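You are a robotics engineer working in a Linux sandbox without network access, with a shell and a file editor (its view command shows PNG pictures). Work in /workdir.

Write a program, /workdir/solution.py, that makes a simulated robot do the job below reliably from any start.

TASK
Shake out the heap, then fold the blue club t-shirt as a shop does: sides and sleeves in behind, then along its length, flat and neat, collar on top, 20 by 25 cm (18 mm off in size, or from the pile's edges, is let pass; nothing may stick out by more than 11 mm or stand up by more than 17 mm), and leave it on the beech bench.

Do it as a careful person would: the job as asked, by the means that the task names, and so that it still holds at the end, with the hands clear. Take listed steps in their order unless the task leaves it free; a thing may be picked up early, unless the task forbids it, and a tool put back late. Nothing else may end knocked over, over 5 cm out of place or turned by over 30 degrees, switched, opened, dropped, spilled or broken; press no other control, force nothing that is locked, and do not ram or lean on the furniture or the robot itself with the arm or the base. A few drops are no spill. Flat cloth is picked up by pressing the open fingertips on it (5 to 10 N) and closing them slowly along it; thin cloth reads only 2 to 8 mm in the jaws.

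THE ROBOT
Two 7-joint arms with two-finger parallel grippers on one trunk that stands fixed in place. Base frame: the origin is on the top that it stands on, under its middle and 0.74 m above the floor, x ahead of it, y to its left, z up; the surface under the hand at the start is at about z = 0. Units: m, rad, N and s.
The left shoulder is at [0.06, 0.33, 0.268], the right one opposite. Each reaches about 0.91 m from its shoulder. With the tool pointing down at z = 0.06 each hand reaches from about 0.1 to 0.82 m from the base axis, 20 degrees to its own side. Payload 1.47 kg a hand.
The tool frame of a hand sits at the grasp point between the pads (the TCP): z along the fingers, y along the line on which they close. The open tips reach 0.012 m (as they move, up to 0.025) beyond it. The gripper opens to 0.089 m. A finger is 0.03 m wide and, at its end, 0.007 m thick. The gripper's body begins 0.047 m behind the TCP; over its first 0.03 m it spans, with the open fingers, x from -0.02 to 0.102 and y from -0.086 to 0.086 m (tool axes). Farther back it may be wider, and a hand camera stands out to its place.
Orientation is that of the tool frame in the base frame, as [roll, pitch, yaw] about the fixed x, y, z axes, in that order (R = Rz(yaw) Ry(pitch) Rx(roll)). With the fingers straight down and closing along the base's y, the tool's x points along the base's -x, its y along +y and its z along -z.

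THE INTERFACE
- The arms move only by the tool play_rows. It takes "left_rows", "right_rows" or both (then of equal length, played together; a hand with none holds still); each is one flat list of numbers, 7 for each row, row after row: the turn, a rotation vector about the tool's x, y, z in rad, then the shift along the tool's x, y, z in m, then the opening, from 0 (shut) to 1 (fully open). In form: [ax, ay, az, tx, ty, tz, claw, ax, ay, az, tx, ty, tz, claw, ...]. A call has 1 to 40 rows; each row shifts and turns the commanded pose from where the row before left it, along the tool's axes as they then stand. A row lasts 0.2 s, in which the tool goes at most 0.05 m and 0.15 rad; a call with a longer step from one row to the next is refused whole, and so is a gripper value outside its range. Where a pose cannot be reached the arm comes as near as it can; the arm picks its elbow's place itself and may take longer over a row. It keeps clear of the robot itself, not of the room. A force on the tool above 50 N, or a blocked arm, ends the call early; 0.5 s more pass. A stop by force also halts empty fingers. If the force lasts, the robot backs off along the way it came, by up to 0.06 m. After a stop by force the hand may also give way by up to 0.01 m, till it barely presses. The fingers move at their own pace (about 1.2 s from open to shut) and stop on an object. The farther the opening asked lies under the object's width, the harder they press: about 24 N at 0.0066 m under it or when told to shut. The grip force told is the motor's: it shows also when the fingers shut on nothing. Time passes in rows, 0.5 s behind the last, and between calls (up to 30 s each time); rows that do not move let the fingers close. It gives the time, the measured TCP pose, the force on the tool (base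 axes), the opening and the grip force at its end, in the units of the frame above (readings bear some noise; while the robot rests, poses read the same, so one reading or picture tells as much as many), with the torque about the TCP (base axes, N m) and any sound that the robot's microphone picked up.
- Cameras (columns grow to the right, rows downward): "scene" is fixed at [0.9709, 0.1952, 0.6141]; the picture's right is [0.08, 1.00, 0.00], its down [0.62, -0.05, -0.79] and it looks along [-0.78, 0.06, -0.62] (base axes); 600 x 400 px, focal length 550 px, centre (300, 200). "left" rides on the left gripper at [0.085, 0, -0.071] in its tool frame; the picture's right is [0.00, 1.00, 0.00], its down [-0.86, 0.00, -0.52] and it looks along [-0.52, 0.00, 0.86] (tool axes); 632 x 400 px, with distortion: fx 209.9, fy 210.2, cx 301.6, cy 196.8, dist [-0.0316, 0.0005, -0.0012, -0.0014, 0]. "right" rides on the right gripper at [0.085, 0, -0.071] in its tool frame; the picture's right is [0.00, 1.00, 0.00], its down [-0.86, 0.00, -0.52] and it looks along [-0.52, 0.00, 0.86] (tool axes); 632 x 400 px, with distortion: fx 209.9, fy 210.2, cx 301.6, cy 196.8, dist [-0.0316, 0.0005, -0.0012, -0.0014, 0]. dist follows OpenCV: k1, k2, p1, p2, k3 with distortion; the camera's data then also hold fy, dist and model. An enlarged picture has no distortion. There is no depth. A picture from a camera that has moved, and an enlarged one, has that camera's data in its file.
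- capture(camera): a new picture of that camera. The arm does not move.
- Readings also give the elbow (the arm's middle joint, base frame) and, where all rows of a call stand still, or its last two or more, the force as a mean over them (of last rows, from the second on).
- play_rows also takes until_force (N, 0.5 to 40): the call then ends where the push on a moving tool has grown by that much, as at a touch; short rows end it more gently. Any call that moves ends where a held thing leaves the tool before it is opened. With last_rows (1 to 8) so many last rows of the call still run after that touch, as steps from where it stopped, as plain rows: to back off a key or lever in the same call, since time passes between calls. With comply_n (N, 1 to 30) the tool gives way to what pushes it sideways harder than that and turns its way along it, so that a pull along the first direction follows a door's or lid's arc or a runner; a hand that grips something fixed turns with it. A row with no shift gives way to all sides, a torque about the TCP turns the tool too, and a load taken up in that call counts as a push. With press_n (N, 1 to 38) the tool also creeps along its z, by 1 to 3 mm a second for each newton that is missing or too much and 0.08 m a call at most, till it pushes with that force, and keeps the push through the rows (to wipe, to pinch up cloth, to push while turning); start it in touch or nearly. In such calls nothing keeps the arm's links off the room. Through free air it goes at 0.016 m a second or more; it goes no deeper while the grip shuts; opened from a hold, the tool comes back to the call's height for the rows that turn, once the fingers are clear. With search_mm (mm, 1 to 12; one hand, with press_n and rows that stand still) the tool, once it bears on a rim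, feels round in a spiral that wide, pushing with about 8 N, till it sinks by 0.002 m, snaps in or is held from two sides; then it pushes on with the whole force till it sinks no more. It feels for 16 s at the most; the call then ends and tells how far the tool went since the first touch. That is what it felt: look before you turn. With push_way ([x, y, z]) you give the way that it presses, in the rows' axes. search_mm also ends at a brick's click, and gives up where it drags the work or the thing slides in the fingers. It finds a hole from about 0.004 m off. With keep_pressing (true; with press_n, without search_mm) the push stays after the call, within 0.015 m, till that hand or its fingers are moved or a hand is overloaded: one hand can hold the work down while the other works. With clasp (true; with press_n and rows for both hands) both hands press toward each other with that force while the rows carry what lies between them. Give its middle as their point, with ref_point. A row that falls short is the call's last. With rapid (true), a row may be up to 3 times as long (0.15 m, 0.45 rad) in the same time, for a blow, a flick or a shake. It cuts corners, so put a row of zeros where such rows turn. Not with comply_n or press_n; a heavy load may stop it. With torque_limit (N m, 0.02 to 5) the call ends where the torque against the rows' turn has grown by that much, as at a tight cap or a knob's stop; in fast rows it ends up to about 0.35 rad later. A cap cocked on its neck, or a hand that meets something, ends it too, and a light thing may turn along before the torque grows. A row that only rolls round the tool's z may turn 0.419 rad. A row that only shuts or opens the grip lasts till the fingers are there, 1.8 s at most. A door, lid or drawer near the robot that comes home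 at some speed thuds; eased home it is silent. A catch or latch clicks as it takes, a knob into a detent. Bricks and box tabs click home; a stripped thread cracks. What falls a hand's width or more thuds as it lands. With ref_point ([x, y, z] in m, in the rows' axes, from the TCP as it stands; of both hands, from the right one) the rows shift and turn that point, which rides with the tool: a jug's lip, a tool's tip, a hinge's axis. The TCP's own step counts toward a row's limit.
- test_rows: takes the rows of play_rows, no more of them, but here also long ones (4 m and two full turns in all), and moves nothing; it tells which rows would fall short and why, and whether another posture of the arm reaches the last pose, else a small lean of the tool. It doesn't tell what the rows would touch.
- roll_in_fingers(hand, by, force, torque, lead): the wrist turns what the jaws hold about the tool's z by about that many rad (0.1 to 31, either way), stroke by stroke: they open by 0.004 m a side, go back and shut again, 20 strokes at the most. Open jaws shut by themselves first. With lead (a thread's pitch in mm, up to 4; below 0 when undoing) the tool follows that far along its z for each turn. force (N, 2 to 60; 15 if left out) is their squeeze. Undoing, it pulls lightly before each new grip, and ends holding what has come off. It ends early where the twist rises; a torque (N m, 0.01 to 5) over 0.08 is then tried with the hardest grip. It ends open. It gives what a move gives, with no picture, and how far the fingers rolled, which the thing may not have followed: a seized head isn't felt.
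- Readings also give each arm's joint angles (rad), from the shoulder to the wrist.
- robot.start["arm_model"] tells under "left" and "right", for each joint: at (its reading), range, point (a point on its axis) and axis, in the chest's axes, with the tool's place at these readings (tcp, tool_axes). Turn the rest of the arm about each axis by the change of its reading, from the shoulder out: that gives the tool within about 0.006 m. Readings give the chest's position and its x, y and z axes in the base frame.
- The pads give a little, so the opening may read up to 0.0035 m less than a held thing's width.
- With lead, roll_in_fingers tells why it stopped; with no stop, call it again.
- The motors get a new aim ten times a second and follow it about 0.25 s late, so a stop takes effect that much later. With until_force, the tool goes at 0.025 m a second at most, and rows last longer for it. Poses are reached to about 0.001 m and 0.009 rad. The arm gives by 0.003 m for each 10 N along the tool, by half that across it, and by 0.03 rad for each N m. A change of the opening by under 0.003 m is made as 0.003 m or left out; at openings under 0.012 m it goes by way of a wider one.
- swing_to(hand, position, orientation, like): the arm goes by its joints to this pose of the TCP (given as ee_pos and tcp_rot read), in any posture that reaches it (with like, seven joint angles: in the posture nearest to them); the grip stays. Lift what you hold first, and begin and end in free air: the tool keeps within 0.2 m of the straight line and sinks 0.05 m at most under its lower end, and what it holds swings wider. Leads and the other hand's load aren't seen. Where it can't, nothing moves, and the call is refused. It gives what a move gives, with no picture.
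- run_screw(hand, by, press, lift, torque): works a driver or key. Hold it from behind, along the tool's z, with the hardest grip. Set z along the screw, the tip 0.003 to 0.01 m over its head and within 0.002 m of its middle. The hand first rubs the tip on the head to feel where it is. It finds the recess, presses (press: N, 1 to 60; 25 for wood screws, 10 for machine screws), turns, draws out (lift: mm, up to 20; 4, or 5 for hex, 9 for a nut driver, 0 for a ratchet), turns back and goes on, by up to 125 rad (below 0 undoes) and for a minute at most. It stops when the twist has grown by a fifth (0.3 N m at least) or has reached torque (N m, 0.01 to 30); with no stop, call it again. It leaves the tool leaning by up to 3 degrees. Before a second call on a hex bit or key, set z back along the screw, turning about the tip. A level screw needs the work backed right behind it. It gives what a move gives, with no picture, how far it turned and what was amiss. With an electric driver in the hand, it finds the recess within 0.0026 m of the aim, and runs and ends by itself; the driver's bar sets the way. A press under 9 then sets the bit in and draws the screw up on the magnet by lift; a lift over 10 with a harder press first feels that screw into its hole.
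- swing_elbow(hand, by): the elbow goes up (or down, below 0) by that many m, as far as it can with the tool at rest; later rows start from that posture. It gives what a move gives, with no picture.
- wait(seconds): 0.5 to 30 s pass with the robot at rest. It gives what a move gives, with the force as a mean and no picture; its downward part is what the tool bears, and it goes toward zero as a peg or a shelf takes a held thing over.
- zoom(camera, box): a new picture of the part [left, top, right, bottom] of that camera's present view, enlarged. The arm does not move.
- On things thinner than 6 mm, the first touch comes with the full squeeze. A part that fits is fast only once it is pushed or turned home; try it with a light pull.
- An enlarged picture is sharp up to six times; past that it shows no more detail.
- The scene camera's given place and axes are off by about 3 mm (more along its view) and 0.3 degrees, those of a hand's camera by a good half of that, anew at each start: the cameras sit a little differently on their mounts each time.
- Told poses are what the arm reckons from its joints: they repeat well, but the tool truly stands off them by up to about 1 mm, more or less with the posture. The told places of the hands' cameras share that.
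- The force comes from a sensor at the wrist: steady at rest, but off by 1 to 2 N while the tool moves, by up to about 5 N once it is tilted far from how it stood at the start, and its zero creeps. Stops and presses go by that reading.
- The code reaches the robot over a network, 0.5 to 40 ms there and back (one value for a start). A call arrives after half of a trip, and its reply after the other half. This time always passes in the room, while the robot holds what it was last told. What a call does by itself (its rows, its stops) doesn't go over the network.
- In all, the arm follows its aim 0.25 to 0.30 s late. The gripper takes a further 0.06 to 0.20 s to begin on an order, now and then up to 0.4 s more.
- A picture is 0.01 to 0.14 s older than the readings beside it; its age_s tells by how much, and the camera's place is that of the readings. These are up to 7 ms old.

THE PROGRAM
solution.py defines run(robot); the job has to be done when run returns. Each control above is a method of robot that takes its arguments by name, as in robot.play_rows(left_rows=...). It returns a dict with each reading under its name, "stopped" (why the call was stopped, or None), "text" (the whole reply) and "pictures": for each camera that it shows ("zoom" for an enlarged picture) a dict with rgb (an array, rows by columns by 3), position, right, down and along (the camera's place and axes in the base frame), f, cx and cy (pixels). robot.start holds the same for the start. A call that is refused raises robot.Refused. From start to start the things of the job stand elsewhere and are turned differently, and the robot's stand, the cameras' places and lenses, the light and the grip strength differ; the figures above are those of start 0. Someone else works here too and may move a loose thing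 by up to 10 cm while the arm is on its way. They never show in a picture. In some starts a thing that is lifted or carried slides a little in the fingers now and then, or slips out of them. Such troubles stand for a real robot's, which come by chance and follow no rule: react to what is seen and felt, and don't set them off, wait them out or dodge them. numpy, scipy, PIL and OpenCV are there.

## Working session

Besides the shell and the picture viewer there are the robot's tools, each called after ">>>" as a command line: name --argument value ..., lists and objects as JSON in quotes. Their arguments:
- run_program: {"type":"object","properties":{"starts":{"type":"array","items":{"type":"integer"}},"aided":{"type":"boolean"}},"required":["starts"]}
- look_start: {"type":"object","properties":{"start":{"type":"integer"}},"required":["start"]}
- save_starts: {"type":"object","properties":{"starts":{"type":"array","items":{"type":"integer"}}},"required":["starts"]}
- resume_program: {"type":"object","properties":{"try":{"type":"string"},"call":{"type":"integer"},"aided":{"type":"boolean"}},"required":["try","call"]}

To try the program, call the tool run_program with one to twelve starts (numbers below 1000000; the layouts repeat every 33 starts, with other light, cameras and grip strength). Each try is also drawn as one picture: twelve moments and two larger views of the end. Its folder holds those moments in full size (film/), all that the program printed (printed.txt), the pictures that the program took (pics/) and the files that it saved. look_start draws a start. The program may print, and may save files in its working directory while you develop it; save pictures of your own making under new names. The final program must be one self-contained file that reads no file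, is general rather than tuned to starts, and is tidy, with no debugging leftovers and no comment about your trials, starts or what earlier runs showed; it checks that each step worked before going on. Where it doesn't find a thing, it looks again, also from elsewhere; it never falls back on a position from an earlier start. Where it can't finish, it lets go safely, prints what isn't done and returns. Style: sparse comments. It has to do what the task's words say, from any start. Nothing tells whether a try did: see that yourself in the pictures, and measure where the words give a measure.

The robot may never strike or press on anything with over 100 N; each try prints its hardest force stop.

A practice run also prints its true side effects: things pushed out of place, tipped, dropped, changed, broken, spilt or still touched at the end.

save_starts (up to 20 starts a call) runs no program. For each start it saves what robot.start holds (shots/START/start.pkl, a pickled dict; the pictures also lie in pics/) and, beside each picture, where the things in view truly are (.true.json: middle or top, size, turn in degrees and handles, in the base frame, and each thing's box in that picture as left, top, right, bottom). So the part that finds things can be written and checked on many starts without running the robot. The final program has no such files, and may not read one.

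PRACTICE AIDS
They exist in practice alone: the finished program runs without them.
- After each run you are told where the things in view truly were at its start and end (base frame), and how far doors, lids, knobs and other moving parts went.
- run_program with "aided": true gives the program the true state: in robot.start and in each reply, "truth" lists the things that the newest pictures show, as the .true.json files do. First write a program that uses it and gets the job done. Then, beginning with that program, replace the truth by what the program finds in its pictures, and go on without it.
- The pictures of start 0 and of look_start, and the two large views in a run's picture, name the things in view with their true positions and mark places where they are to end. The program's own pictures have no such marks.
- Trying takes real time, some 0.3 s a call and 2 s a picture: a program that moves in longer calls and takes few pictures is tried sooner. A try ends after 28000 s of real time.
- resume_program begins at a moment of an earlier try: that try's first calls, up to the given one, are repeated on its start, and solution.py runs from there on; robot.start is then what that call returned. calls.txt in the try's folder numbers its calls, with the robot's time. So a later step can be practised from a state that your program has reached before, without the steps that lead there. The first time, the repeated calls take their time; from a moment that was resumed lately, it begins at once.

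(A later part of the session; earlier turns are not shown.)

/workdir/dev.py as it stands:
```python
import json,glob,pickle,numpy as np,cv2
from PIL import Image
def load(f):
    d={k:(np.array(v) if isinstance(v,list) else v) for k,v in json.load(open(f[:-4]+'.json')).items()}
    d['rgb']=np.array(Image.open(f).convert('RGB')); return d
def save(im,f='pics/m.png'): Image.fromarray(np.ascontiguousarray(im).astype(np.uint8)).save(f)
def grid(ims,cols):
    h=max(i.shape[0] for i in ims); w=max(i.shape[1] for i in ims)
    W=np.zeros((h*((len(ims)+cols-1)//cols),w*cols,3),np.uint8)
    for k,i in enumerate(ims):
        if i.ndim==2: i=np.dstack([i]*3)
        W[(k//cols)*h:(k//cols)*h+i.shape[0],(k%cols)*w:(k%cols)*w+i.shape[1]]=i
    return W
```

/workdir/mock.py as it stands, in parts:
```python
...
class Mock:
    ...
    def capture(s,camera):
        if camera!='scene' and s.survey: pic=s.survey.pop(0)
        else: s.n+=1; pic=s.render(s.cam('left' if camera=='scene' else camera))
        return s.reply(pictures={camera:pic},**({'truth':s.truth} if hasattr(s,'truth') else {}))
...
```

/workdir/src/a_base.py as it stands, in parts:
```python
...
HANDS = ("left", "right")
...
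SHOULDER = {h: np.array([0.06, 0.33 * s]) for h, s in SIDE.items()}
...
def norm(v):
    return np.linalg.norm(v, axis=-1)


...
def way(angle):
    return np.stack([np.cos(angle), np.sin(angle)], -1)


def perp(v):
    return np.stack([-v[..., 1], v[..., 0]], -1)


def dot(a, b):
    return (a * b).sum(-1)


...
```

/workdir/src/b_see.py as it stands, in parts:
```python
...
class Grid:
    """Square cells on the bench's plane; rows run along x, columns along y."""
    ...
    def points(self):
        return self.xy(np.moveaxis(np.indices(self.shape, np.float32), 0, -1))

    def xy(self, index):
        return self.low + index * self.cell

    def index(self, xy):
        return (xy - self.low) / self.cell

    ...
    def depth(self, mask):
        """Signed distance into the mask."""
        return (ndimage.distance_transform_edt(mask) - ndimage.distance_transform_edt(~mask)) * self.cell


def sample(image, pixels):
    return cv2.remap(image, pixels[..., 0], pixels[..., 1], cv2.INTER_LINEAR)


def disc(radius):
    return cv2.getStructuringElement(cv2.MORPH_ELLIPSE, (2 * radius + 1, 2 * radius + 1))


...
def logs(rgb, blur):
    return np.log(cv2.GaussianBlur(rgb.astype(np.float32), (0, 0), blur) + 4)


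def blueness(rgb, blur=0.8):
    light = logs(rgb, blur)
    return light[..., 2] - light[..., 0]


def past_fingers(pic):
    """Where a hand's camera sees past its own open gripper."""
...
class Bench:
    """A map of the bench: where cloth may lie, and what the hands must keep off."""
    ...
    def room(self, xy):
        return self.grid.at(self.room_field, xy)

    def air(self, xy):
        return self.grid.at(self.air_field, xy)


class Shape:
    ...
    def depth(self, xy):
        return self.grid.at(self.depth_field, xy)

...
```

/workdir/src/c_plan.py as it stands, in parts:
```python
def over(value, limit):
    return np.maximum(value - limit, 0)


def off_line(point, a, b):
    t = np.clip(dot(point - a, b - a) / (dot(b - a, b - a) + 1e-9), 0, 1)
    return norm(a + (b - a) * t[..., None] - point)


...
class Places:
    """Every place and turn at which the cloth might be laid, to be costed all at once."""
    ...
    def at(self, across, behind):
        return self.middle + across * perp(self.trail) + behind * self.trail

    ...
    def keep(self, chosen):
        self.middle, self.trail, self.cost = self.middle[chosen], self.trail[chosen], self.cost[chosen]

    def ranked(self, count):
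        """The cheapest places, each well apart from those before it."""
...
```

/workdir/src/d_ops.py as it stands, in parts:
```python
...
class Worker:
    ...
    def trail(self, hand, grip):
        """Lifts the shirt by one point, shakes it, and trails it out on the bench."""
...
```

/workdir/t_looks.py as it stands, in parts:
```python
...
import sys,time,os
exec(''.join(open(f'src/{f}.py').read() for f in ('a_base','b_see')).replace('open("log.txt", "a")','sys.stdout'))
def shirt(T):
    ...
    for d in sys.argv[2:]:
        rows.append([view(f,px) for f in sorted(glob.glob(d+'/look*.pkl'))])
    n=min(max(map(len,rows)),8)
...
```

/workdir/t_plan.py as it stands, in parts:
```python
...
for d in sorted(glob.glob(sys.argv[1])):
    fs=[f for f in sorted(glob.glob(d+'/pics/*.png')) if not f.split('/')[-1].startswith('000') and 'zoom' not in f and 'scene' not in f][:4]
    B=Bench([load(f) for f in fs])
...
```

View /workdir/pics/m.png

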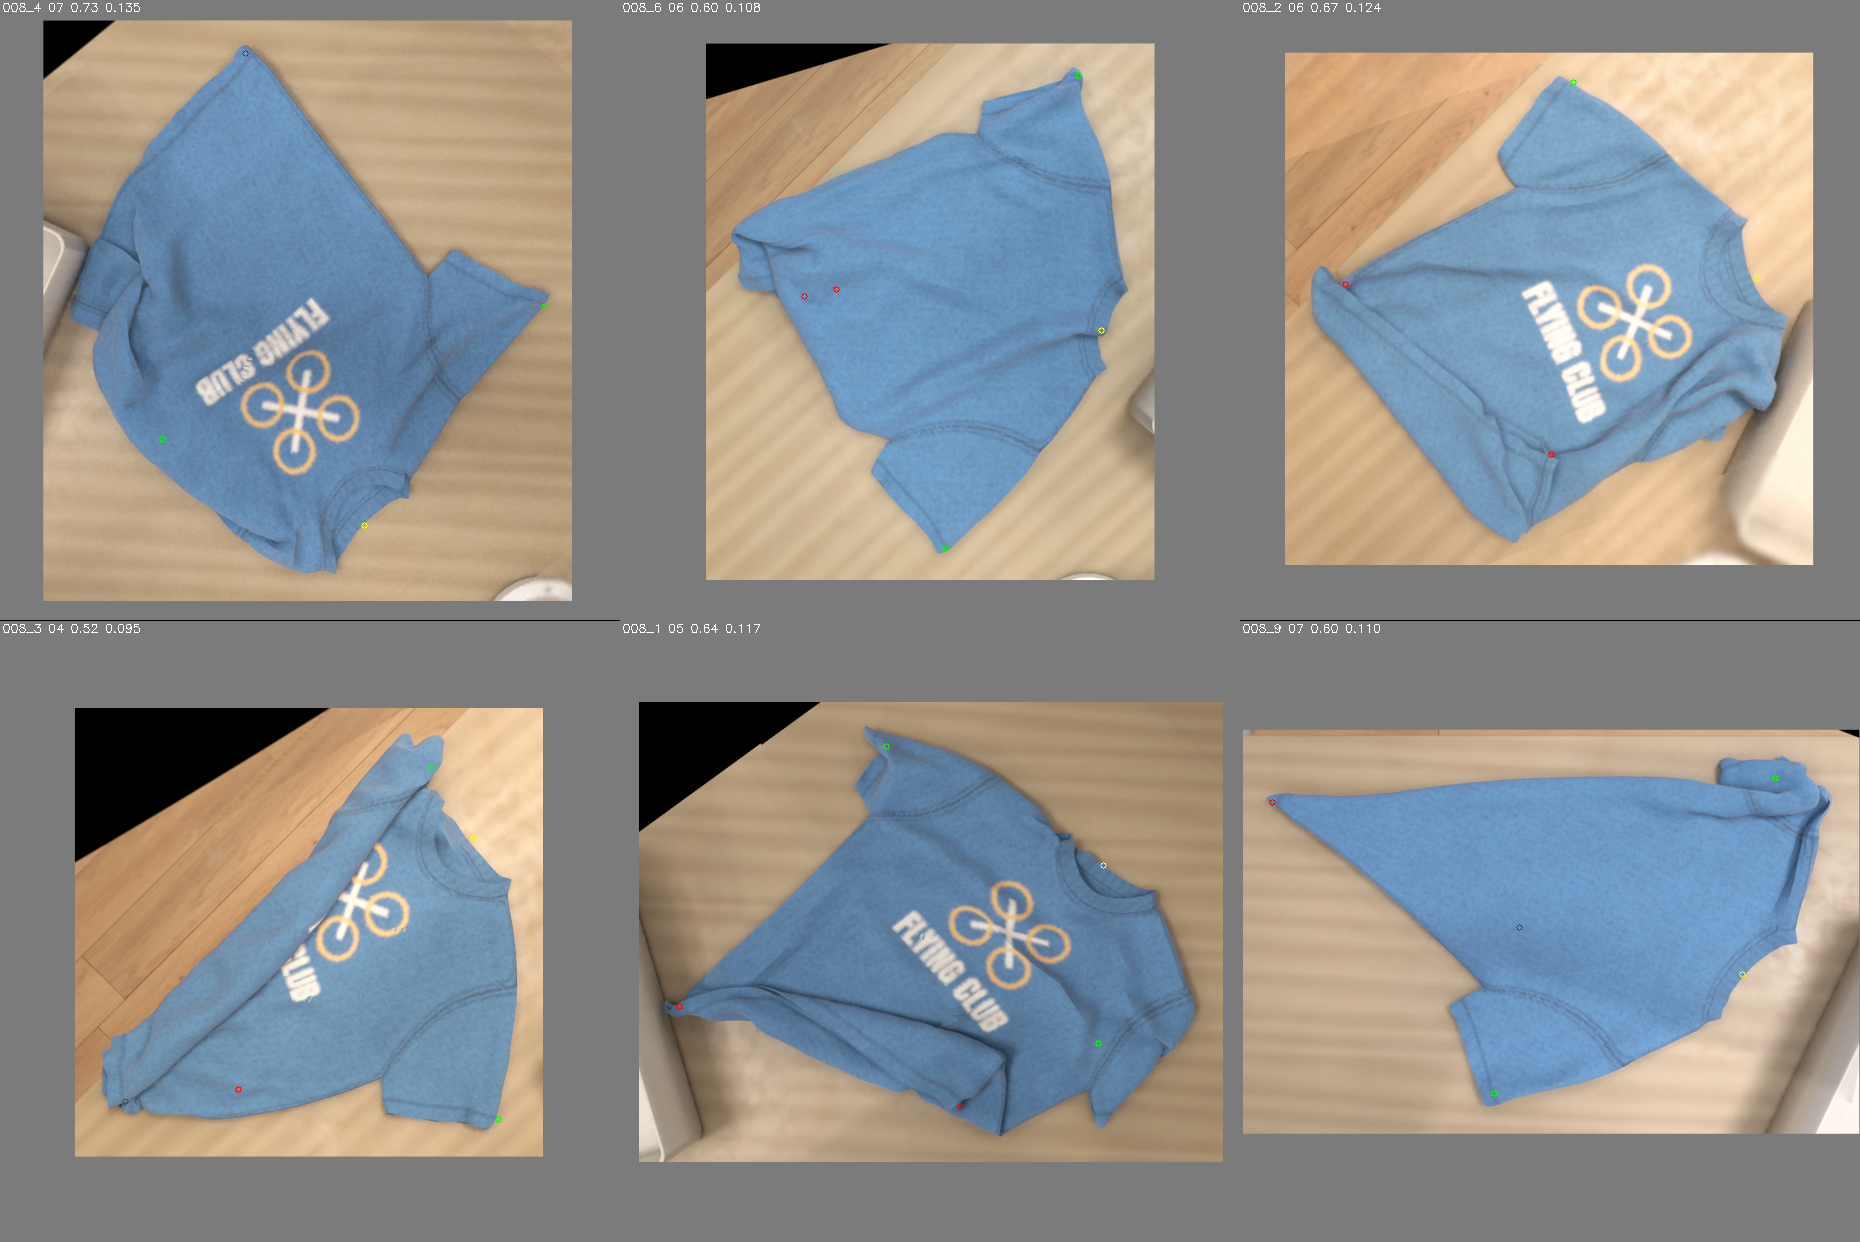

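```bash
cd /workdir
cat > t_fit.py <<'EOF'
from dev import *
import sys,time,os
exec(''.join(open(f'src/{f}.py').read() for f in ('a_base','b_see','c_plan')).replace('open("log.txt", "a")','sys.stdout'))
def bench(d):
    c=f'/tmp/bench_{os.path.basename(d)}.pkl'
    fs=[f for f in sorted(glob.glob(d+'/pics/*.png')) if not f.split('/')[-1].startswith('000') and 'zoom' not in f and 'scene' not in f][:4]
    return Bench([load(f) for f in fs])
HALF=np.array([(0.177,0),(0.177,0.291),(0.211,0.279),(0.267,0.371),(0.149,0.451),(0.066,0.478),(0.053,0.494),(0,0.477)])
TEE=np.r_[HALF,HALF[-2::-1]*[-1,1]]
def a_s(hand,xy,far=.78):
    r=norm(xy-SHOULDER[hand])
    return over(r,far)+over(.16,r)+over(.13,norm(xy))+over(.11,off_line(np.zeros(2),SHOULDER[hand],xy))+over(.15,norm(xy-SHOULDER[hand]*[1,-1]))
def pr(l,r,far=.78):
    a,b=SHOULDER['left'],SHOULDER['right']
    apart=np.minimum(off_line(l,b,r),off_line(r,a,l))
    crossed=((dot(perp(l-a),b-a)*dot(perp(l-a),r-a)<0)&(dot(perp(r-b),a-b)*dot(perp(r-b),l-b)<0))
    return a_s('left',l,far)+a_s('right',r,far)+over(.12,np.where(crossed,-apart,apart))
def ew(p,q,far=.78): return np.minimum(pr(p,q,far),pr(q,p,far))
ims=[]
for d in sys.argv[2:]:
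    B=bench(d); v=np.ascontiguousarray(np.dstack([B.solid*120,B.free*120,B.shirt*0]).astype(np.uint8))
    P=lambda p: tuple(int(x) for x in B.grid.index(p)[::-1])
    pl=Places(B); at=pl.at
    T={}
    T['body']=3*sum(over(.005,B.room(at(x,y))) for x,y in [(s*a,b) for s in (1,-1) for a,b in ((.177,0),(.09,0),(0,0),(.177,.15),(.177,.29),(.149,.45),(.053,.49))])
    T['sleeve']=sum(over(.005,B.room(at(s*a,b)))*w for s in (1,-1) for a,b,w in ((.21,.28,.5),(.235,.35,1.5),(.267,.37,.3)))
    pl.cost=T['body']+T['sleeve']; k=np.argsort(pl.cost)[:30000]; pl.keep(k); T={n:x[k] for n,x in T.items()}
    T['lay']=2*(ew(at(.16,0),at(-.16,0))+sum(over(.05,B.air(at(s*.16,.01))) for s in (1,-1)))
    T['fold']=2*sum(np.minimum(*[a_s(h,at(s*a,b))+a_s(h,at(s*(.2-a),b)) for h in HANDS])+over(.04,B.air(at(s*a,b))) for s in (1,-1) for a,b in ((.165,.012),(.235,.35)))
    T['len']=2*(ew(at(.085,.455),at(-.085,.455))+np.min([ew(at(.085,D),at(-.085,D)) for D in (0,.1,.2)],0)+sum(over(.04,B.air(at(s*.085,.455))) for s in (1,-1)))
    if sys.argv[1]=='1': T['len']=2*(np.min([a_s(h,at(0,.46))+a_s(h,at(0,.1)) for h in HANDS],0)+over(.04,B.air(at(0,.46))))
    pl.cost=sum(T.values())
    for n,(i,c) in enumerate(zip(pl.ranked(1),((255,255,255),(255,255,0)))):
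        cv2.polylines(v,[np.array([P(pl.middle[i]+x*perp(pl.trail[i])+y*pl.trail[i]) for x,y in TEE])],True,c,1)
        print(d[-8:],{n:round(float(x[i]),3) for n,x in T.items()},(pl.cost<.02).sum())
    ims.append(v[::-1,::-1])
save(grid(ims,5))
EOF
python3 t_fit.py 2 runs/008_start{0,9,12,13,1,4,5,7,8,2,3,6} runs/007_start{19,32,14}
```

```text
8_start0 {'body': 0.0, 'sleeve': 0.0, 'lay': 0.0, 'fold': 0.0, 'len': 0.0} 117
8_start9 {'body': 0.0, 'sleeve': 0.0, 'lay': 0.0, 'fold': 0.0, 'len': 0.0} 43
_start12 {'body': 0.0, 'sleeve': 0.0, 'lay': 0.0, 'fold': 0.0, 'len': 0.002} 6
_start13 {'body': 0.0, 'sleeve': 0.0, 'lay': 0.0, 'fold': 0.0, 'len': 0.0} 59
8_start1 {'body': 0.0, 'sleeve': 0.0, 'lay': 0.0, 'fold': 0.0, 'len': 0.0} 2358
8_start4 {'body': 0.0, 'sleeve': 0.0, 'lay': 0.0, 'fold': 0.0, 'len': 0.0} 1531
8_start5 {'body': 0.0, 'sleeve': 0.0, 'lay': 0.0, 'fold': 0.0, 'len': 0.0} 4055
8_start7 {'body': 0.0, 'sleeve': 0.0, 'lay': 0.0, 'fold': 0.0, 'len': 0.0} 1089
8_start8 {'body': 0.0, 'sleeve': 0.0, 'lay': 0.0, 'fold': 0.0, 'len': 0.0} 537
8_start2 {'body': 0.0, 'sleeve': 0.068, 'lay': 0.0, 'fold': 0.039, 'len': 0.0} 0
8_start3 {'body': 0.0, 'sleeve': 0.09, 'lay': 0.013, 'fold': 0.0, 'len': 0.0} 0
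8_start6 {'body': 0.0, 'sleeve': 0.005, 'lay': 0.0, 'fold': 0.0, 'len': 0.0} 2
_start19 {'body': 0.03, 'sleeve': 0.096, 'lay': 0.0, 'fold': 0.034, 'len': 0.011} 0
_start32 {'body': 0.0, 'sleeve': 0.114, 'lay': 0.0, 'fold': 0.0, 'len': 0.03} 0
_start14 {'body': 0.0, 'sleeve': 0.0, 'lay': 0.0, 'fold': 0.0, 'len': 0.0} 5
```

View /workdir/pics/m.png

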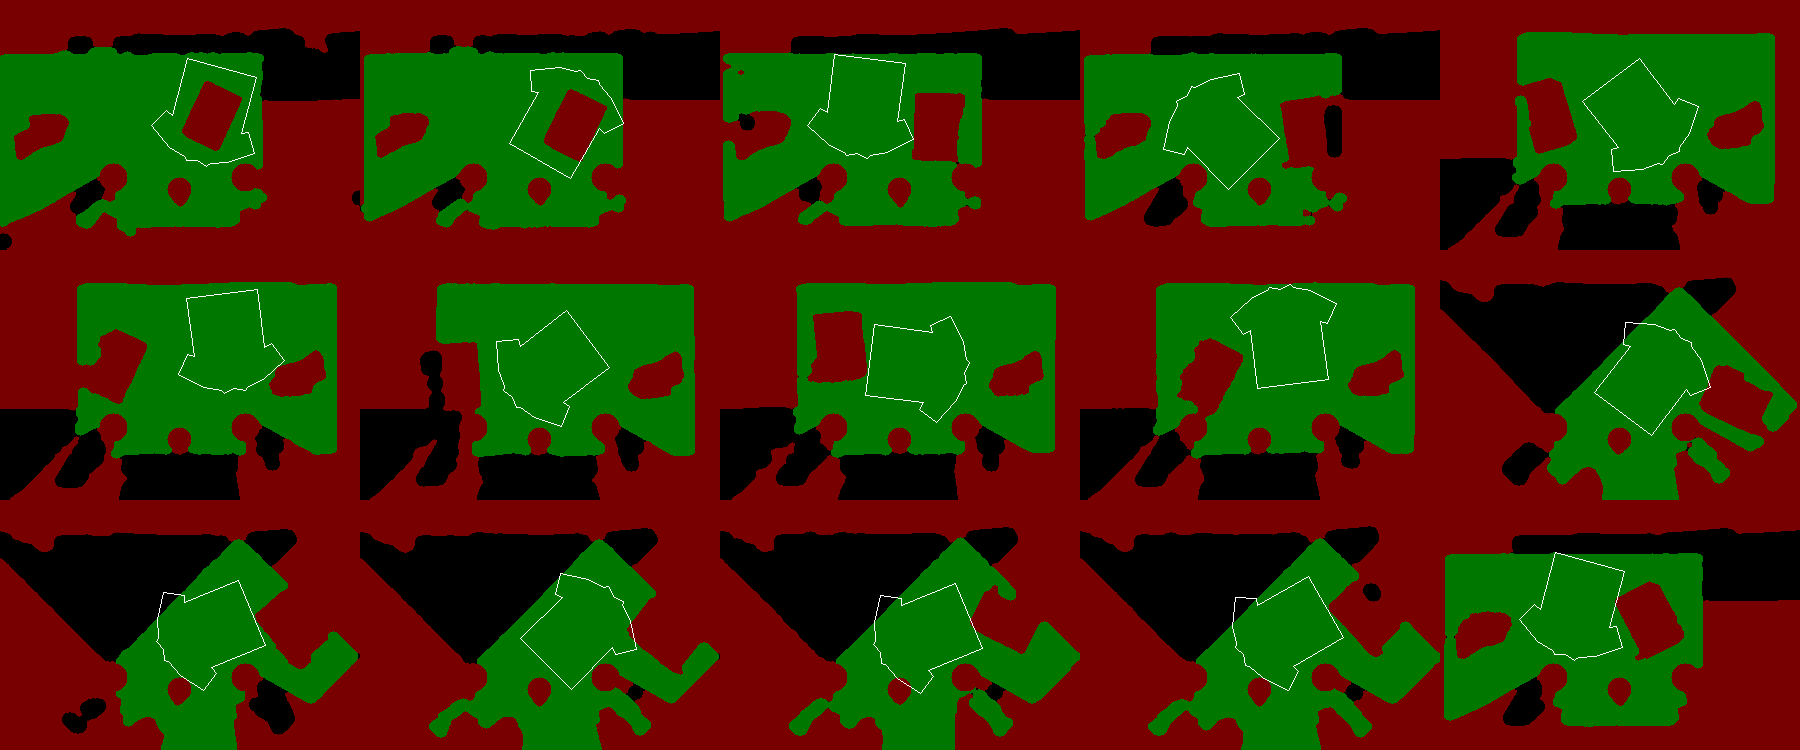

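```bash
cd /workdir; python3 - <<'EOF'
from dev import *
ims=[]
for s in (0,9,12,2):
    fs=[f for f in sorted(glob.glob(f'runs/008_start{s}/pics/*.png')) if not f.split('/')[-1].startswith('000') and 'zoom' not in f and 'scene' not in f]
    ims+=[load(f)['rgb'] for f in (fs[1],fs[3],fs[4])]
save(grid(ims,3))
EOF
```

```text
(no output)
```

View /workdir/pics/m.png

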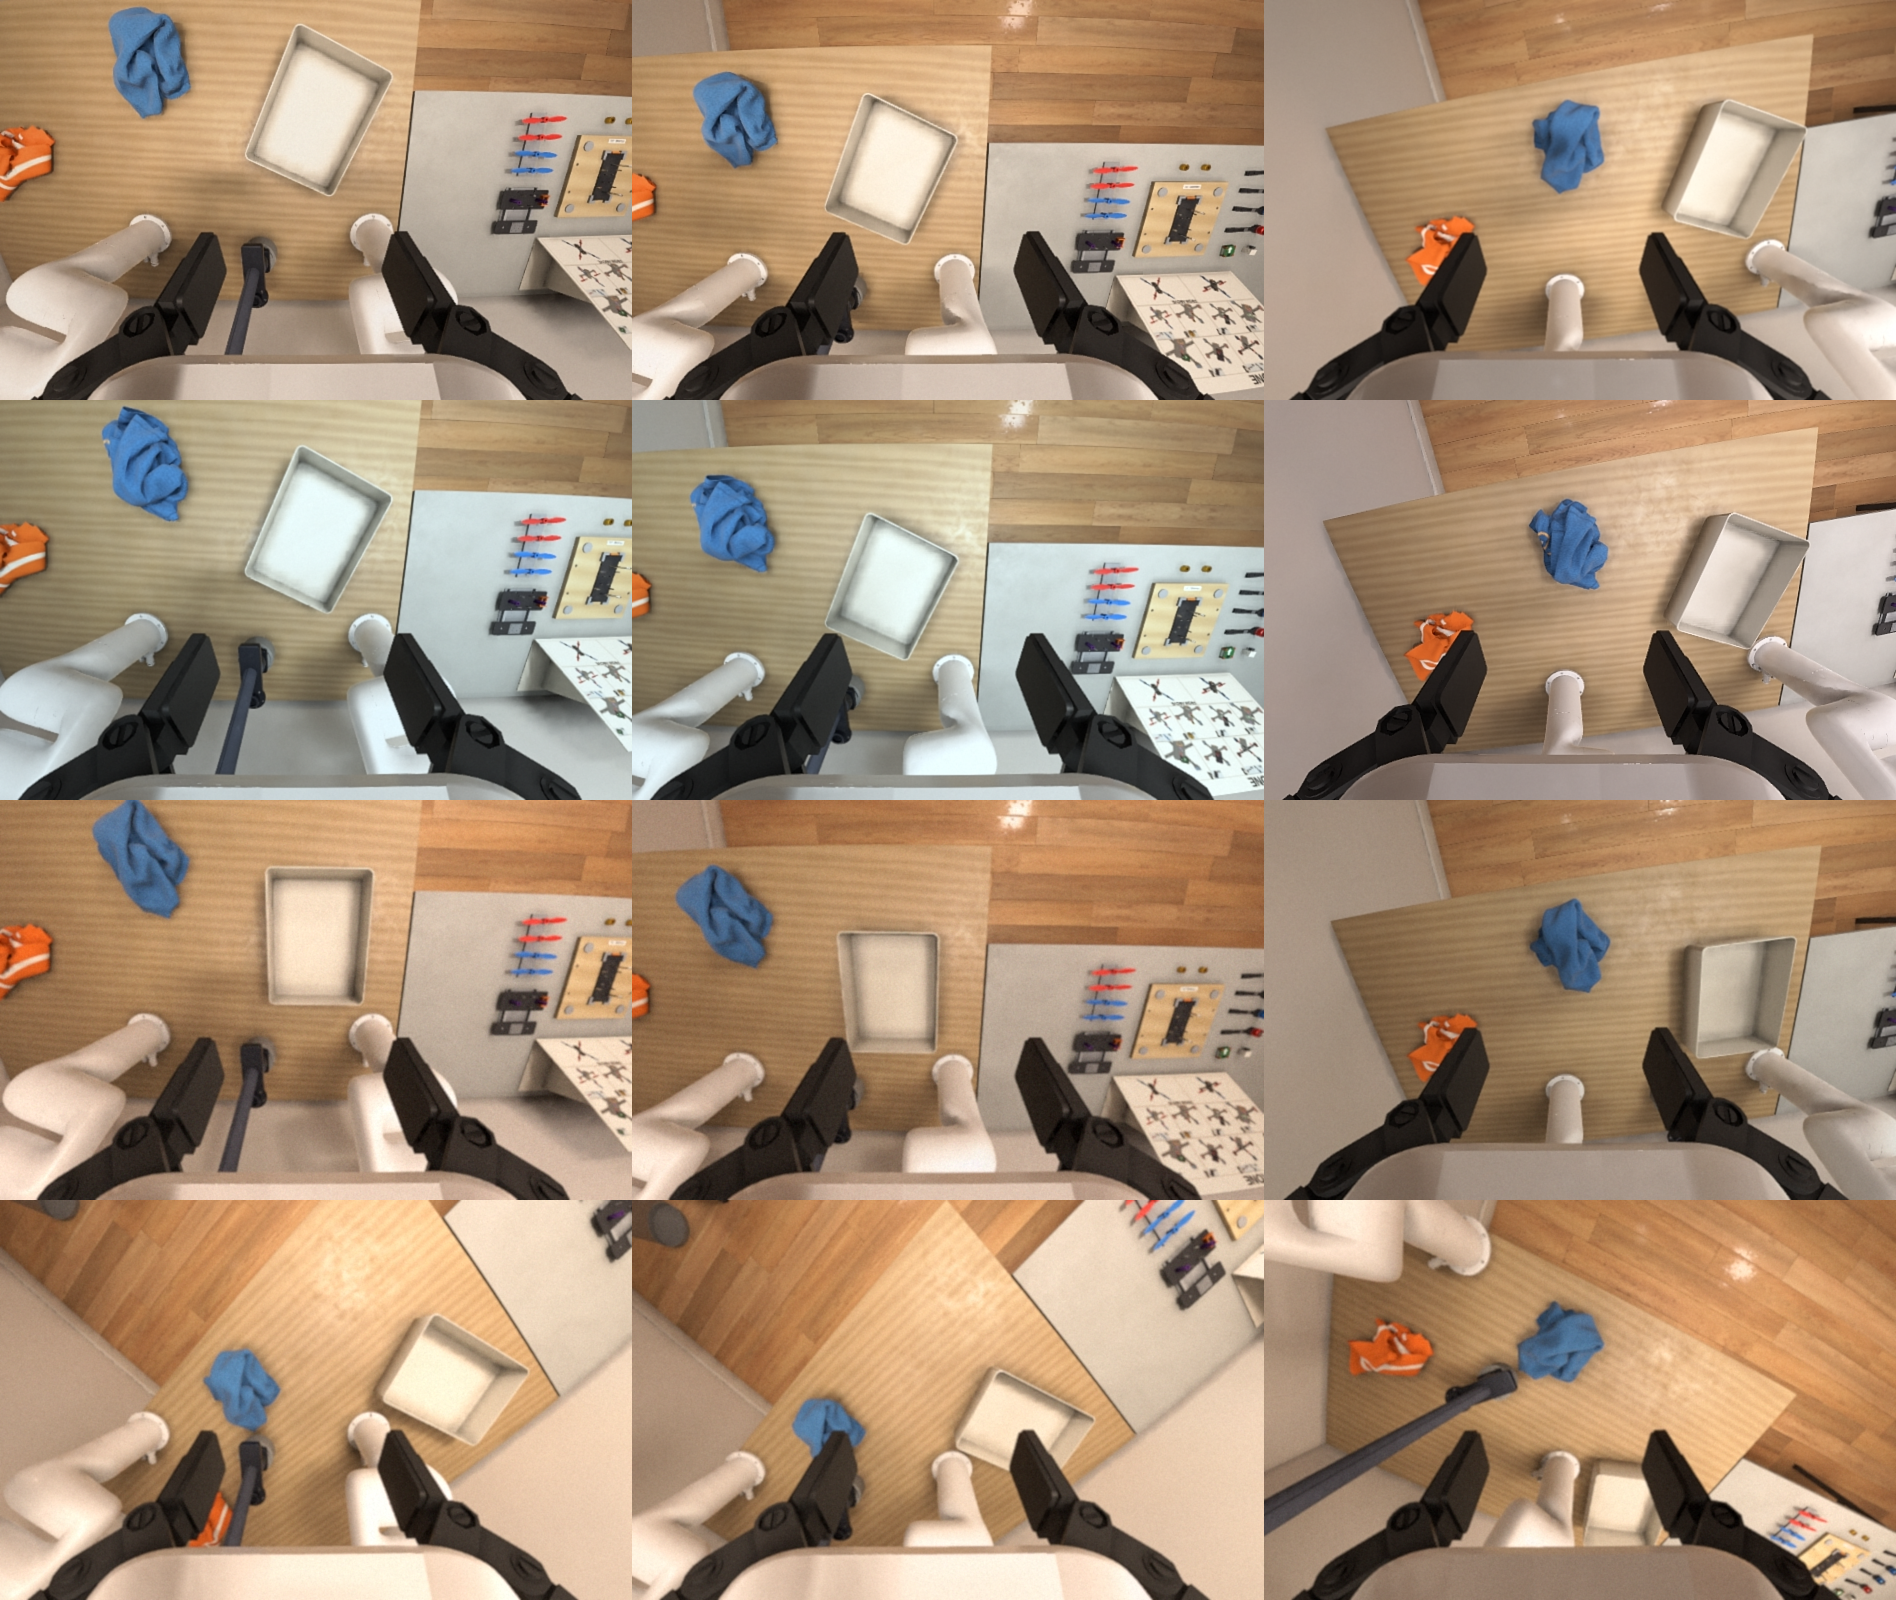

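```bash
cd /workdir; cat > src/b_tub.py <<'EOF'


TUB = np.array([0.296, 0.226])
TUB_Z = 0.085


def find_tub(pics, near=None):
    """Middle and turn of the tub, by its bright rim round a pale inside, with how well they match."""
    grid = Grid((-0.3, -0.9), (0.95, 0.9), 0.004) if near is None else Grid(near - 0.34, near + 0.34, 0.004)
    rim, pale, count = (np.zeros(grid.shape, np.float32) for _ in range(3))
    for pic in pics:
        pixels = grid.pixels(pic, TUB_Z)
        seen = sample(past_fingers(pic), pixels) > 0
        light = logs(pic["rgb"], 0.7)[..., 2]
        ridge = np.clip(light - cv2.morphologyEx(light, cv2.MORPH_OPEN, disc(3)), 0, 0.15) / 0.15
        blue = sample(blueness(pic["rgb"], 2), pixels)
        wood = np.percentile(blue[seen], 30) if seen.any() else 0
        rim += seen * sample(ridge, pixels)
        pale += seen * (blue > wood + 0.2) * (blue < wood + 0.8)
        count += seen
    rim, pale = cv2.GaussianBlur(rim / np.maximum(count, 1), (0, 0), 0.8), pale / np.maximum(count, 1)
    offsets = (np.moveaxis(np.indices((111, 111)), 0, -1) - 55) * grid.cell
    best = -np.inf, None, None
    for turn in np.radians(np.arange(0, 180, 2)):
        out = (np.abs(offsets @ np.array([way(turn), perp(way(turn))]).T) - TUB / 2).max(-1)
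        line, inside, round_it = np.exp(-(out / 0.003) ** 2), out < -0.04, (out > 0.01) & (out < 0.025)
        score = (cv2.filter2D(rim, -1, line / line.sum() - round_it / round_it.sum())
                 + 0.3 * cv2.filter2D(pale, -1, inside / inside.sum() - round_it / round_it.sum()))
        i = np.unravel_index(np.argmax(score), score.shape)
        if score[i] > best[0]:
            best = score[i], grid.xy(np.array(i)), turn
    return best
EOF
cat > t_tub.py <<'EOF'
from dev import *
import sys,time,os
exec(''.join(open(f'src/{f}.py').read() for f in ('a_base','b_see','b_tub')).replace('open("log.txt", "a")','sys.stdout'))
for d in sorted(glob.glob(sys.argv[1])):
    fs=[f for f in sorted(glob.glob(d+'/pics/*.png')) if not f.split('/')[-1].startswith('000') and 'zoom' not in f and 'scene' not in f][:4]
    t=time.time(); s,m,a=find_tub([load(f) for f in fs]); out=f'{d[5:]} {s:.2f} {m.round(3)} {np.degrees(a):.0f} t={time.time()-t:.1f} |'
    for f in sorted(glob.glob(d+'/look*.pkl')):
        whole,_,T=pickle.load(open(f,'rb'))[:3]; T=T['things'] if isinstance(T,dict) else T
        T=[t for t in T or [] if 'tub' in t['name']]
        s2,m2,a2=find_tub([whole],m)
        out+=f' {s2:.2f}:'+(f'{1000*norm(m2-T[0]["centre"][:2]):.0f}' if T else f'({1000*norm(m2-m):.0f})')
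    print(out)
EOF
python3 t_tub.py 'runs/00[78]_*'
```

```text
007_start1 0.41 [0.368 0.316] 16 t=1.2 |
007_start12 0.55 [ 0.328 -0.168] 0 t=1.2 |
007_start14 0.64 [ 0.352 -0.132] 28 t=1.1 |
007_start19 0.35 [ 0.36  -0.464] 64 t=1.2 |
007_start29 0.58 [0.428 0.192] 174 t=1.2 |
007_start3 0.35 [ 0.316 -0.488] 40 t=1.1 |
007_start31 0.60 [0.324 0.216] 6 t=1.2 |
007_start32 0.33 [ 0.368 -0.46 ] 42 t=1.2 |
008_start0 0.54 [ 0.372 -0.16 ] 156 t=1.3 | 0.56:11 0.49:11 0.56:7 0.51:11 0.54:11 0.52:8 0.55:8
008_start1 0.41 [0.368 0.316] 16 t=1.2 | 0.39:(340) 0.33:340 0.34:5 0.42:(67) 0.39:44 0.39:44 0.40:47
008_start12 0.57 [ 0.328 -0.168] 0 t=1.3 | 0.48:4 0.48:4 0.49:4 0.43:4 0.49:4 0.29:232 0.40:3
008_start13 0.42 [ 0.3   -0.212] 8 t=1.3 | 0.32:43 0.31:3 0.31:51 0.32:1 0.29:71 0.28:68 0.29:66 0.22:198 0.22:198
008_start2 0.46 [ 0.224 -0.504] 64 t=1.3 | 0.33:(57) 0.21:314 0.21:329 0.33:(50) 0.36:(6) 0.32:(86) 0.36:(0)
008_start3 0.36 [ 0.316 -0.488] 40 t=1.3 | 0.27:(69) 0.25:(319) 0.24:(345) 0.29:(48) 0.29:388 0.27:379 0.25:(341) 0.24:(346) 0.25:(342)
008_start4 0.57 [0.368 0.284] 156 t=1.3 | 0.39:(333) 0.45:5 0.44:5 0.44:1 0.44:1 0.47:1 0.40:1
008_start5 0.37 [0.324 0.356] 4 t=1.3 | 0.36:(74) 0.39:44 0.39:44 0.46:7 0.35:50 0.37:47 0.36:4
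008_start6 0.29 [ 0.288 -0.544] 50 t=1.3 | 0.28:(346) 0.24:(295) 0.24:(327) 0.27:(9) 0.25:(335) 0.30:(45) 0.42:(4)
008_start7 0.45 [0.456 0.26 ] 6 t=1.3 | 0.27:(326) 0.37:(6) 0.53:4 0.58:4 0.40:(4) 0.40:(4) 0.40:(4) 0.62:4
008_start8 0.56 [0.328 0.22 ] 152 t=1.3 | 0.34:(49) 0.53:6 0.54:6 0.51:6 0.51:6 0.48:3 0.49:3 0.50:4
008_start9 0.61 [ 0.332 -0.164] 154 t=1.3 | 0.53:2 0.55:2 0.53:2 0.55:4 0.55:4 0.54:4 0.49:6 0.46:30 0.44:30
```

```bash
cd /workdir; cat > t_fit2.py <<'EOF'
exec(open('t_fit.py').read().split("ims=[]")[0])
ims=[]
class TB:
    def __init__(s,lay,tub):
        g=s.grid=Grid((-0.3,-0.9),(0.95,0.9),0.005); xy=g.points()
        c,a={'A':((.248,.235),-90),'B':((.352,-.135),90),'C':((.009,-.153),-45)}[lay]
        def box(c,a,sz): a=np.radians(a); return (np.abs((xy-c)@np.array([way(a),perp(way(a))]).T)<np.array(sz)/2).all(-1)
        top=box(c,a,(1.28,.85))
        s.solid=(norm(xy)<.05)|(norm(xy-SHOULDER['left'])<.065)|(norm(xy-SHOULDER['right'])<.065)|(norm(xy-{'A':(.293,.663),'B':(.307,-.563),'C':(-.26,.18)}[lay])<.11)
        if tub: s.solid|=box(tub[:2],tub[2],(.3,.23))
        s.free=top&~s.solid; s.room_field,s.air_field=g.depth(s.free),g.depth(~s.solid)
    room=Bench.room; air=Bench.air
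for lay,tub in [('C',None),('C',(.36,-.464,64)),('C',(.368,-.46,42)),('C',(.316,-.49,40)),('C',(.22,-.6,45)),('A',(.375,-.159,-25)),('A',(.33,-.162,-26)),('A',(.352,-.132,28)),('A',(.324,-.165,0)),('B',(.428,.192,-6))]:
    B=TB(lay,tub); v=np.ascontiguousarray(np.dstack([B.solid*120,B.free*120,B.free*0]).astype(np.uint8))
    P=lambda p: tuple(int(x) for x in B.grid.index(p)[::-1])
    pl=Places(B); at=pl.at
    T={}
    T['body']=3*sum(over(.005,B.room(at(x,y))) for x,y in [(s*a,b) for s in (1,-1) for a,b in ((.177,0),(.09,0),(0,0),(.177,.08),(.177,.15),(.177,.22),(.177,.29),(.149,.45),(.1,.465),(.053,.49),(0,.25))])
    T['sleeve']=sum(over(.005,B.room(at(s*a,b)))*w for s in (1,-1) for a,b,w in ((.21,.28,.5),(.235,.35,1.5),(.267,.37,.3)))
    pl.cost=T['body']+T['sleeve']; k=np.argsort(pl.cost)[:30000]; pl.keep(k); T={n:x[k] for n,x in T.items()}
    T['lay']=2*(ew(at(.16,0),at(-.16,0))+sum(over(.05,B.air(at(s*.16,.01))) for s in (1,-1)))
    T['fold']=2*sum(np.minimum(*[a_s(h,at(s*a,b))+a_s(h,at(s*(.2-a),b)) for h in HANDS])+over(.04,B.air(at(s*a,b))) for s in (1,-1) for a,b in ((.165,.012),(.235,.35)))
    T['len']=2*(ew(at(.085,.455),at(-.085,.455))+np.min([ew(at(.085,D),at(-.085,D)) for D in (0,.1,.2)],0)+sum(over(.04,B.air(at(s*.085,.455))) for s in (1,-1)))
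    if sys.argv[1]=='1': T['len']=2*(np.min([a_s(h,at(0,.46))+a_s(h,at(0,.1)) for h in HANDS],0)+over(.04,B.air(at(0,.46))))
    pl.cost=sum(T.values())
    for n,(i,c) in enumerate(zip(pl.ranked(1),((255,255,255),(255,255,0)))):
        cv2.polylines(v,[np.array([P(pl.middle[i]+x*perp(pl.trail[i])+y*pl.trail[i]) for x,y in TEE])],True,c,1)
        print(lay,tub,{n:round(float(x[i]),3) for n,x in T.items()},(pl.cost<.02).sum())
    good=np.flatnonzero(pl.cost<pl.cost.min()+.03)
    for i in np.random.choice(good,min(len(good),25),False): cv2.arrowedLine(v,P(pl.middle[i]),P(pl.middle[i]+.49*pl.trail[i]),(255,255,0),1,tipLength=.05)
    ims.append(v[::-1,::-1])
save(grid(ims,5))
EOF
python3 t_fit2.py 2
```

```text
C None {'body': 0.0, 'sleeve': 0.0, 'lay': 0.0, 'fold': 0.0, 'len': 0.0} 31
C (0.36, -0.464, 64) {'body': 0.0, 'sleeve': 0.0, 'lay': 0.0, 'fold': 0.0, 'len': 0.0} 12
C (0.368, -0.46, 42) {'body': 0.0, 'sleeve': 0.0, 'lay': 0.0, 'fold': 0.0, 'len': 0.0} 14
C (0.316, -0.49, 40) {'body': 0.0, 'sleeve': 0.0, 'lay': 0.0, 'fold': 0.0, 'len': 0.0} 8
C (0.22, -0.6, 45) {'body': 0.0, 'sleeve': 0.0, 'lay': 0.0, 'fold': 0.0, 'len': 0.0} 16
A (0.375, -0.159, -25) {'body': 0.0, 'sleeve': 0.0, 'lay': 0.0, 'fold': 0.0, 'len': 0.009} 3
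A (0.33, -0.162, -26) {'body': 0.0, 'sleeve': 0.0, 'lay': 0.0, 'fold': 0.0, 'len': 0.009} 2
A (0.352, -0.132, 28) {'body': 0.0, 'sleeve': 0.0, 'lay': 0.0, 'fold': 0.0, 'len': 0.009} 3
A (0.324, -0.165, 0) {'body': 0.0, 'sleeve': 0.0, 'lay': 0.0, 'fold': 0.0, 'len': 0.009} 3
B (0.428, 0.192, -6) {'body': 0.0, 'sleeve': 0.0, 'lay': 0.0, 'fold': 0.0, 'len': 0.0} 123
```

View /workdir/pics/m.png

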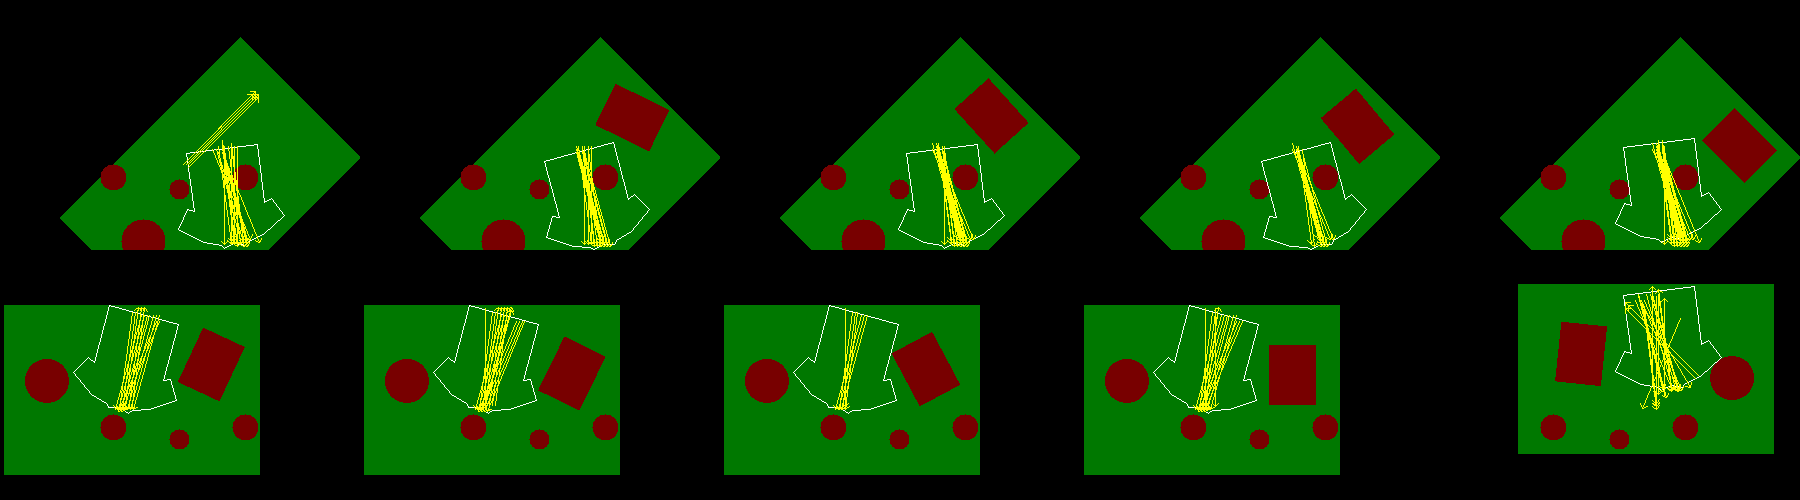

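```bash
cd /workdir; head -14 runs/008_start0/calls.txt | cut -c1-100; grep -n -E "capture" runs/008_start0/calls.txt | cut -c1-60; grep LOOK runs/008_start0/log.txt; cat > solution.py <<'EOF'
import time
def run(robot):
    print(time.time() % 10000)
    for _ in range(6):
        robot.capture(camera="left")
    print(time.time() % 10000, sorted(robot.start)[:40])
EOF
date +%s | cut -c7-
```

```text
1 3.4 s play_rows
2 3.4 s capture
3 3.5 s capture
4 5.8 s play_rows
5 5.8 s capture
6 5.8 s capture
7 8.2 s play_rows
8 8.2 s capture
9 8.3 s zoom
10 8.3 s zoom
11 10.9 s play_rows
12 10.9 s test_rows
13 13.4 s play_rows
14 14.5 s play_rows
2:2 3.4 s capture
3:3 3.5 s capture
5:5 5.8 s capture
6:6 5.8 s capture
8:8 8.2 s capture
20:20 30.1 s capture
32:32 46.6 s capture
37:37 59.6 s capture
49:49 76.9 s capture
53:53 87.2 s capture
67:67 103.8 s capture
71:71 114.1 s capture
85:85 130.6 s capture
89:89 140.9 s capture
103:103 157.6 s capture
107:107 167.4 s capture
[25] LOOK 1 8.2 left area 0.032
[532] LOOK 2 30.1 left area 0.052
[1046] LOOK 3 59.6 left area 0.076
[1515] LOOK 4 87.2 left area 0.154
[1975] LOOK 5 114.1 left area 0.144
[2327] LOOK 6 140.9 left area 0.163
[2622] LOOK 7 167.4 left area 0.144
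8020
```

>>> resume_program --try "008_start0" --call 3

```text
start 0: the program ran to its end; ended at 4 s after 6 calls; force stops 0; side effects: none; picture: runs/009_start0/film.png
truly, at the start (base frame, m): beech bench top [0.248, 0.235, 0.0], turned -90.0 degrees; blue club t-shirt middle [0.516, 0.24, 0.032], its own corners (two of the hem, then the upper outer ends) [[0.579, 0.253, 0.002], [0.505, 0.238, 0.001], [0.408, 0.292, 0.001], [0.54, 0.32, 0.001]], the middle of its top edge [0.433, 0.324, 0.003], 18% lying open; landing pad middle [0.293, 0.663, 0.024], its own corners [[0.285, 0.669, 0.001], [0.367, 0.575, 0.01], [0.304, 0.612, 0.09], [0.189, 0.777, 0.001]], 19% lying open; shirt tub middle [0.375, -0.159, 0.043], turned -25.0 degrees
truly, at the end (base frame, m): beech bench top [0.248, 0.235, 0.0], turned -90.0 degrees; blue club t-shirt middle [0.516, 0.24, 0.032], its own corners (two of the hem, then the upper outer ends) [[0.579, 0.253, 0.002], [0.505, 0.238, 0.001], [0.408, 0.292, 0.001], [0.54, 0.32, 0.001]], the middle of its top edge [0.433, 0.324, 0.003], 18% lying open
8069.322148799896
8073.210592031479 ['arm_model', 'chest axes', 'chest position', 'clock', 'left_ee_pos', 'left_elbow', 'left_finger_gap', 'left_force', 'left_ft_torque', 'left_grasp_force', 'left_joint angles', 'left_tcp_rot', 'pictures', 'right_ee_pos', 'right_elbow', 'right_finger_gap', 'right_force', 'right_ft_torque', 'right_grasp_force', 'right_joint angles', 'right_tcp_rot', 'stopped', 'taken', 'text']
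```

>>> resume_program --try "008_start1" --call 3

```text
start 1: the program ran to its end; ended at 4 s after 6 calls; force stops 0; side effects: none; picture: runs/010_start1/film.png
truly, at the start (base frame, m): beech bench top [0.352, -0.135, 0.0], turned 90.0 degrees; blue club t-shirt middle [0.108, -0.142, 0.03], its own corners (two of the hem, then the upper outer ends) [[0.186, -0.126, 0.002], [0.105, -0.111, 0.005], [0.08, -0.06, 0.001], [0.197, -0.197, 0.001]], the middle of its top edge [0.009, -0.164, 0.009], 17% lying open; landing pad middle [0.307, -0.563, 0.024], its own corners [[0.316, -0.569, 0.001], [0.233, -0.475, 0.01], [0.296, -0.512, 0.09], [0.411, -0.677, 0.001]], 19% lying open; shirt tub middle [0.368, 0.315, 0.043], turned -163.0 degrees
truly, at the end (base frame, m): beech bench top [0.352, -0.135, 0.0], turned 90.0 degrees; blue club t-shirt middle [0.108, -0.142, 0.03], its own corners (two of the hem, then the upper outer ends) [[0.186, -0.126, 0.002], [0.105, -0.111, 0.005], [0.08, -0.06, 0.001], [0.197, -0.197, 0.001]], the middle of its top edge [0.009, -0.164, 0.009], 17% lying open
8127.70227265358
8132.319212913513 ['arm_model', 'chest axes', 'chest position', 'clock', 'left_ee_pos', 'left_elbow', 'left_finger_gap', 'left_force', 'left_ft_torque', 'left_grasp_force', 'left_joint angles', 'left_tcp_rot', 'pictures', 'right_ee_pos', 'right_elbow', 'right_finger_gap', 'right_force', 'right_ft_torque', 'right_grasp_force', 'right_joint angles', 'right_tcp_rot', 'stopped', 'taken', 'text']
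```

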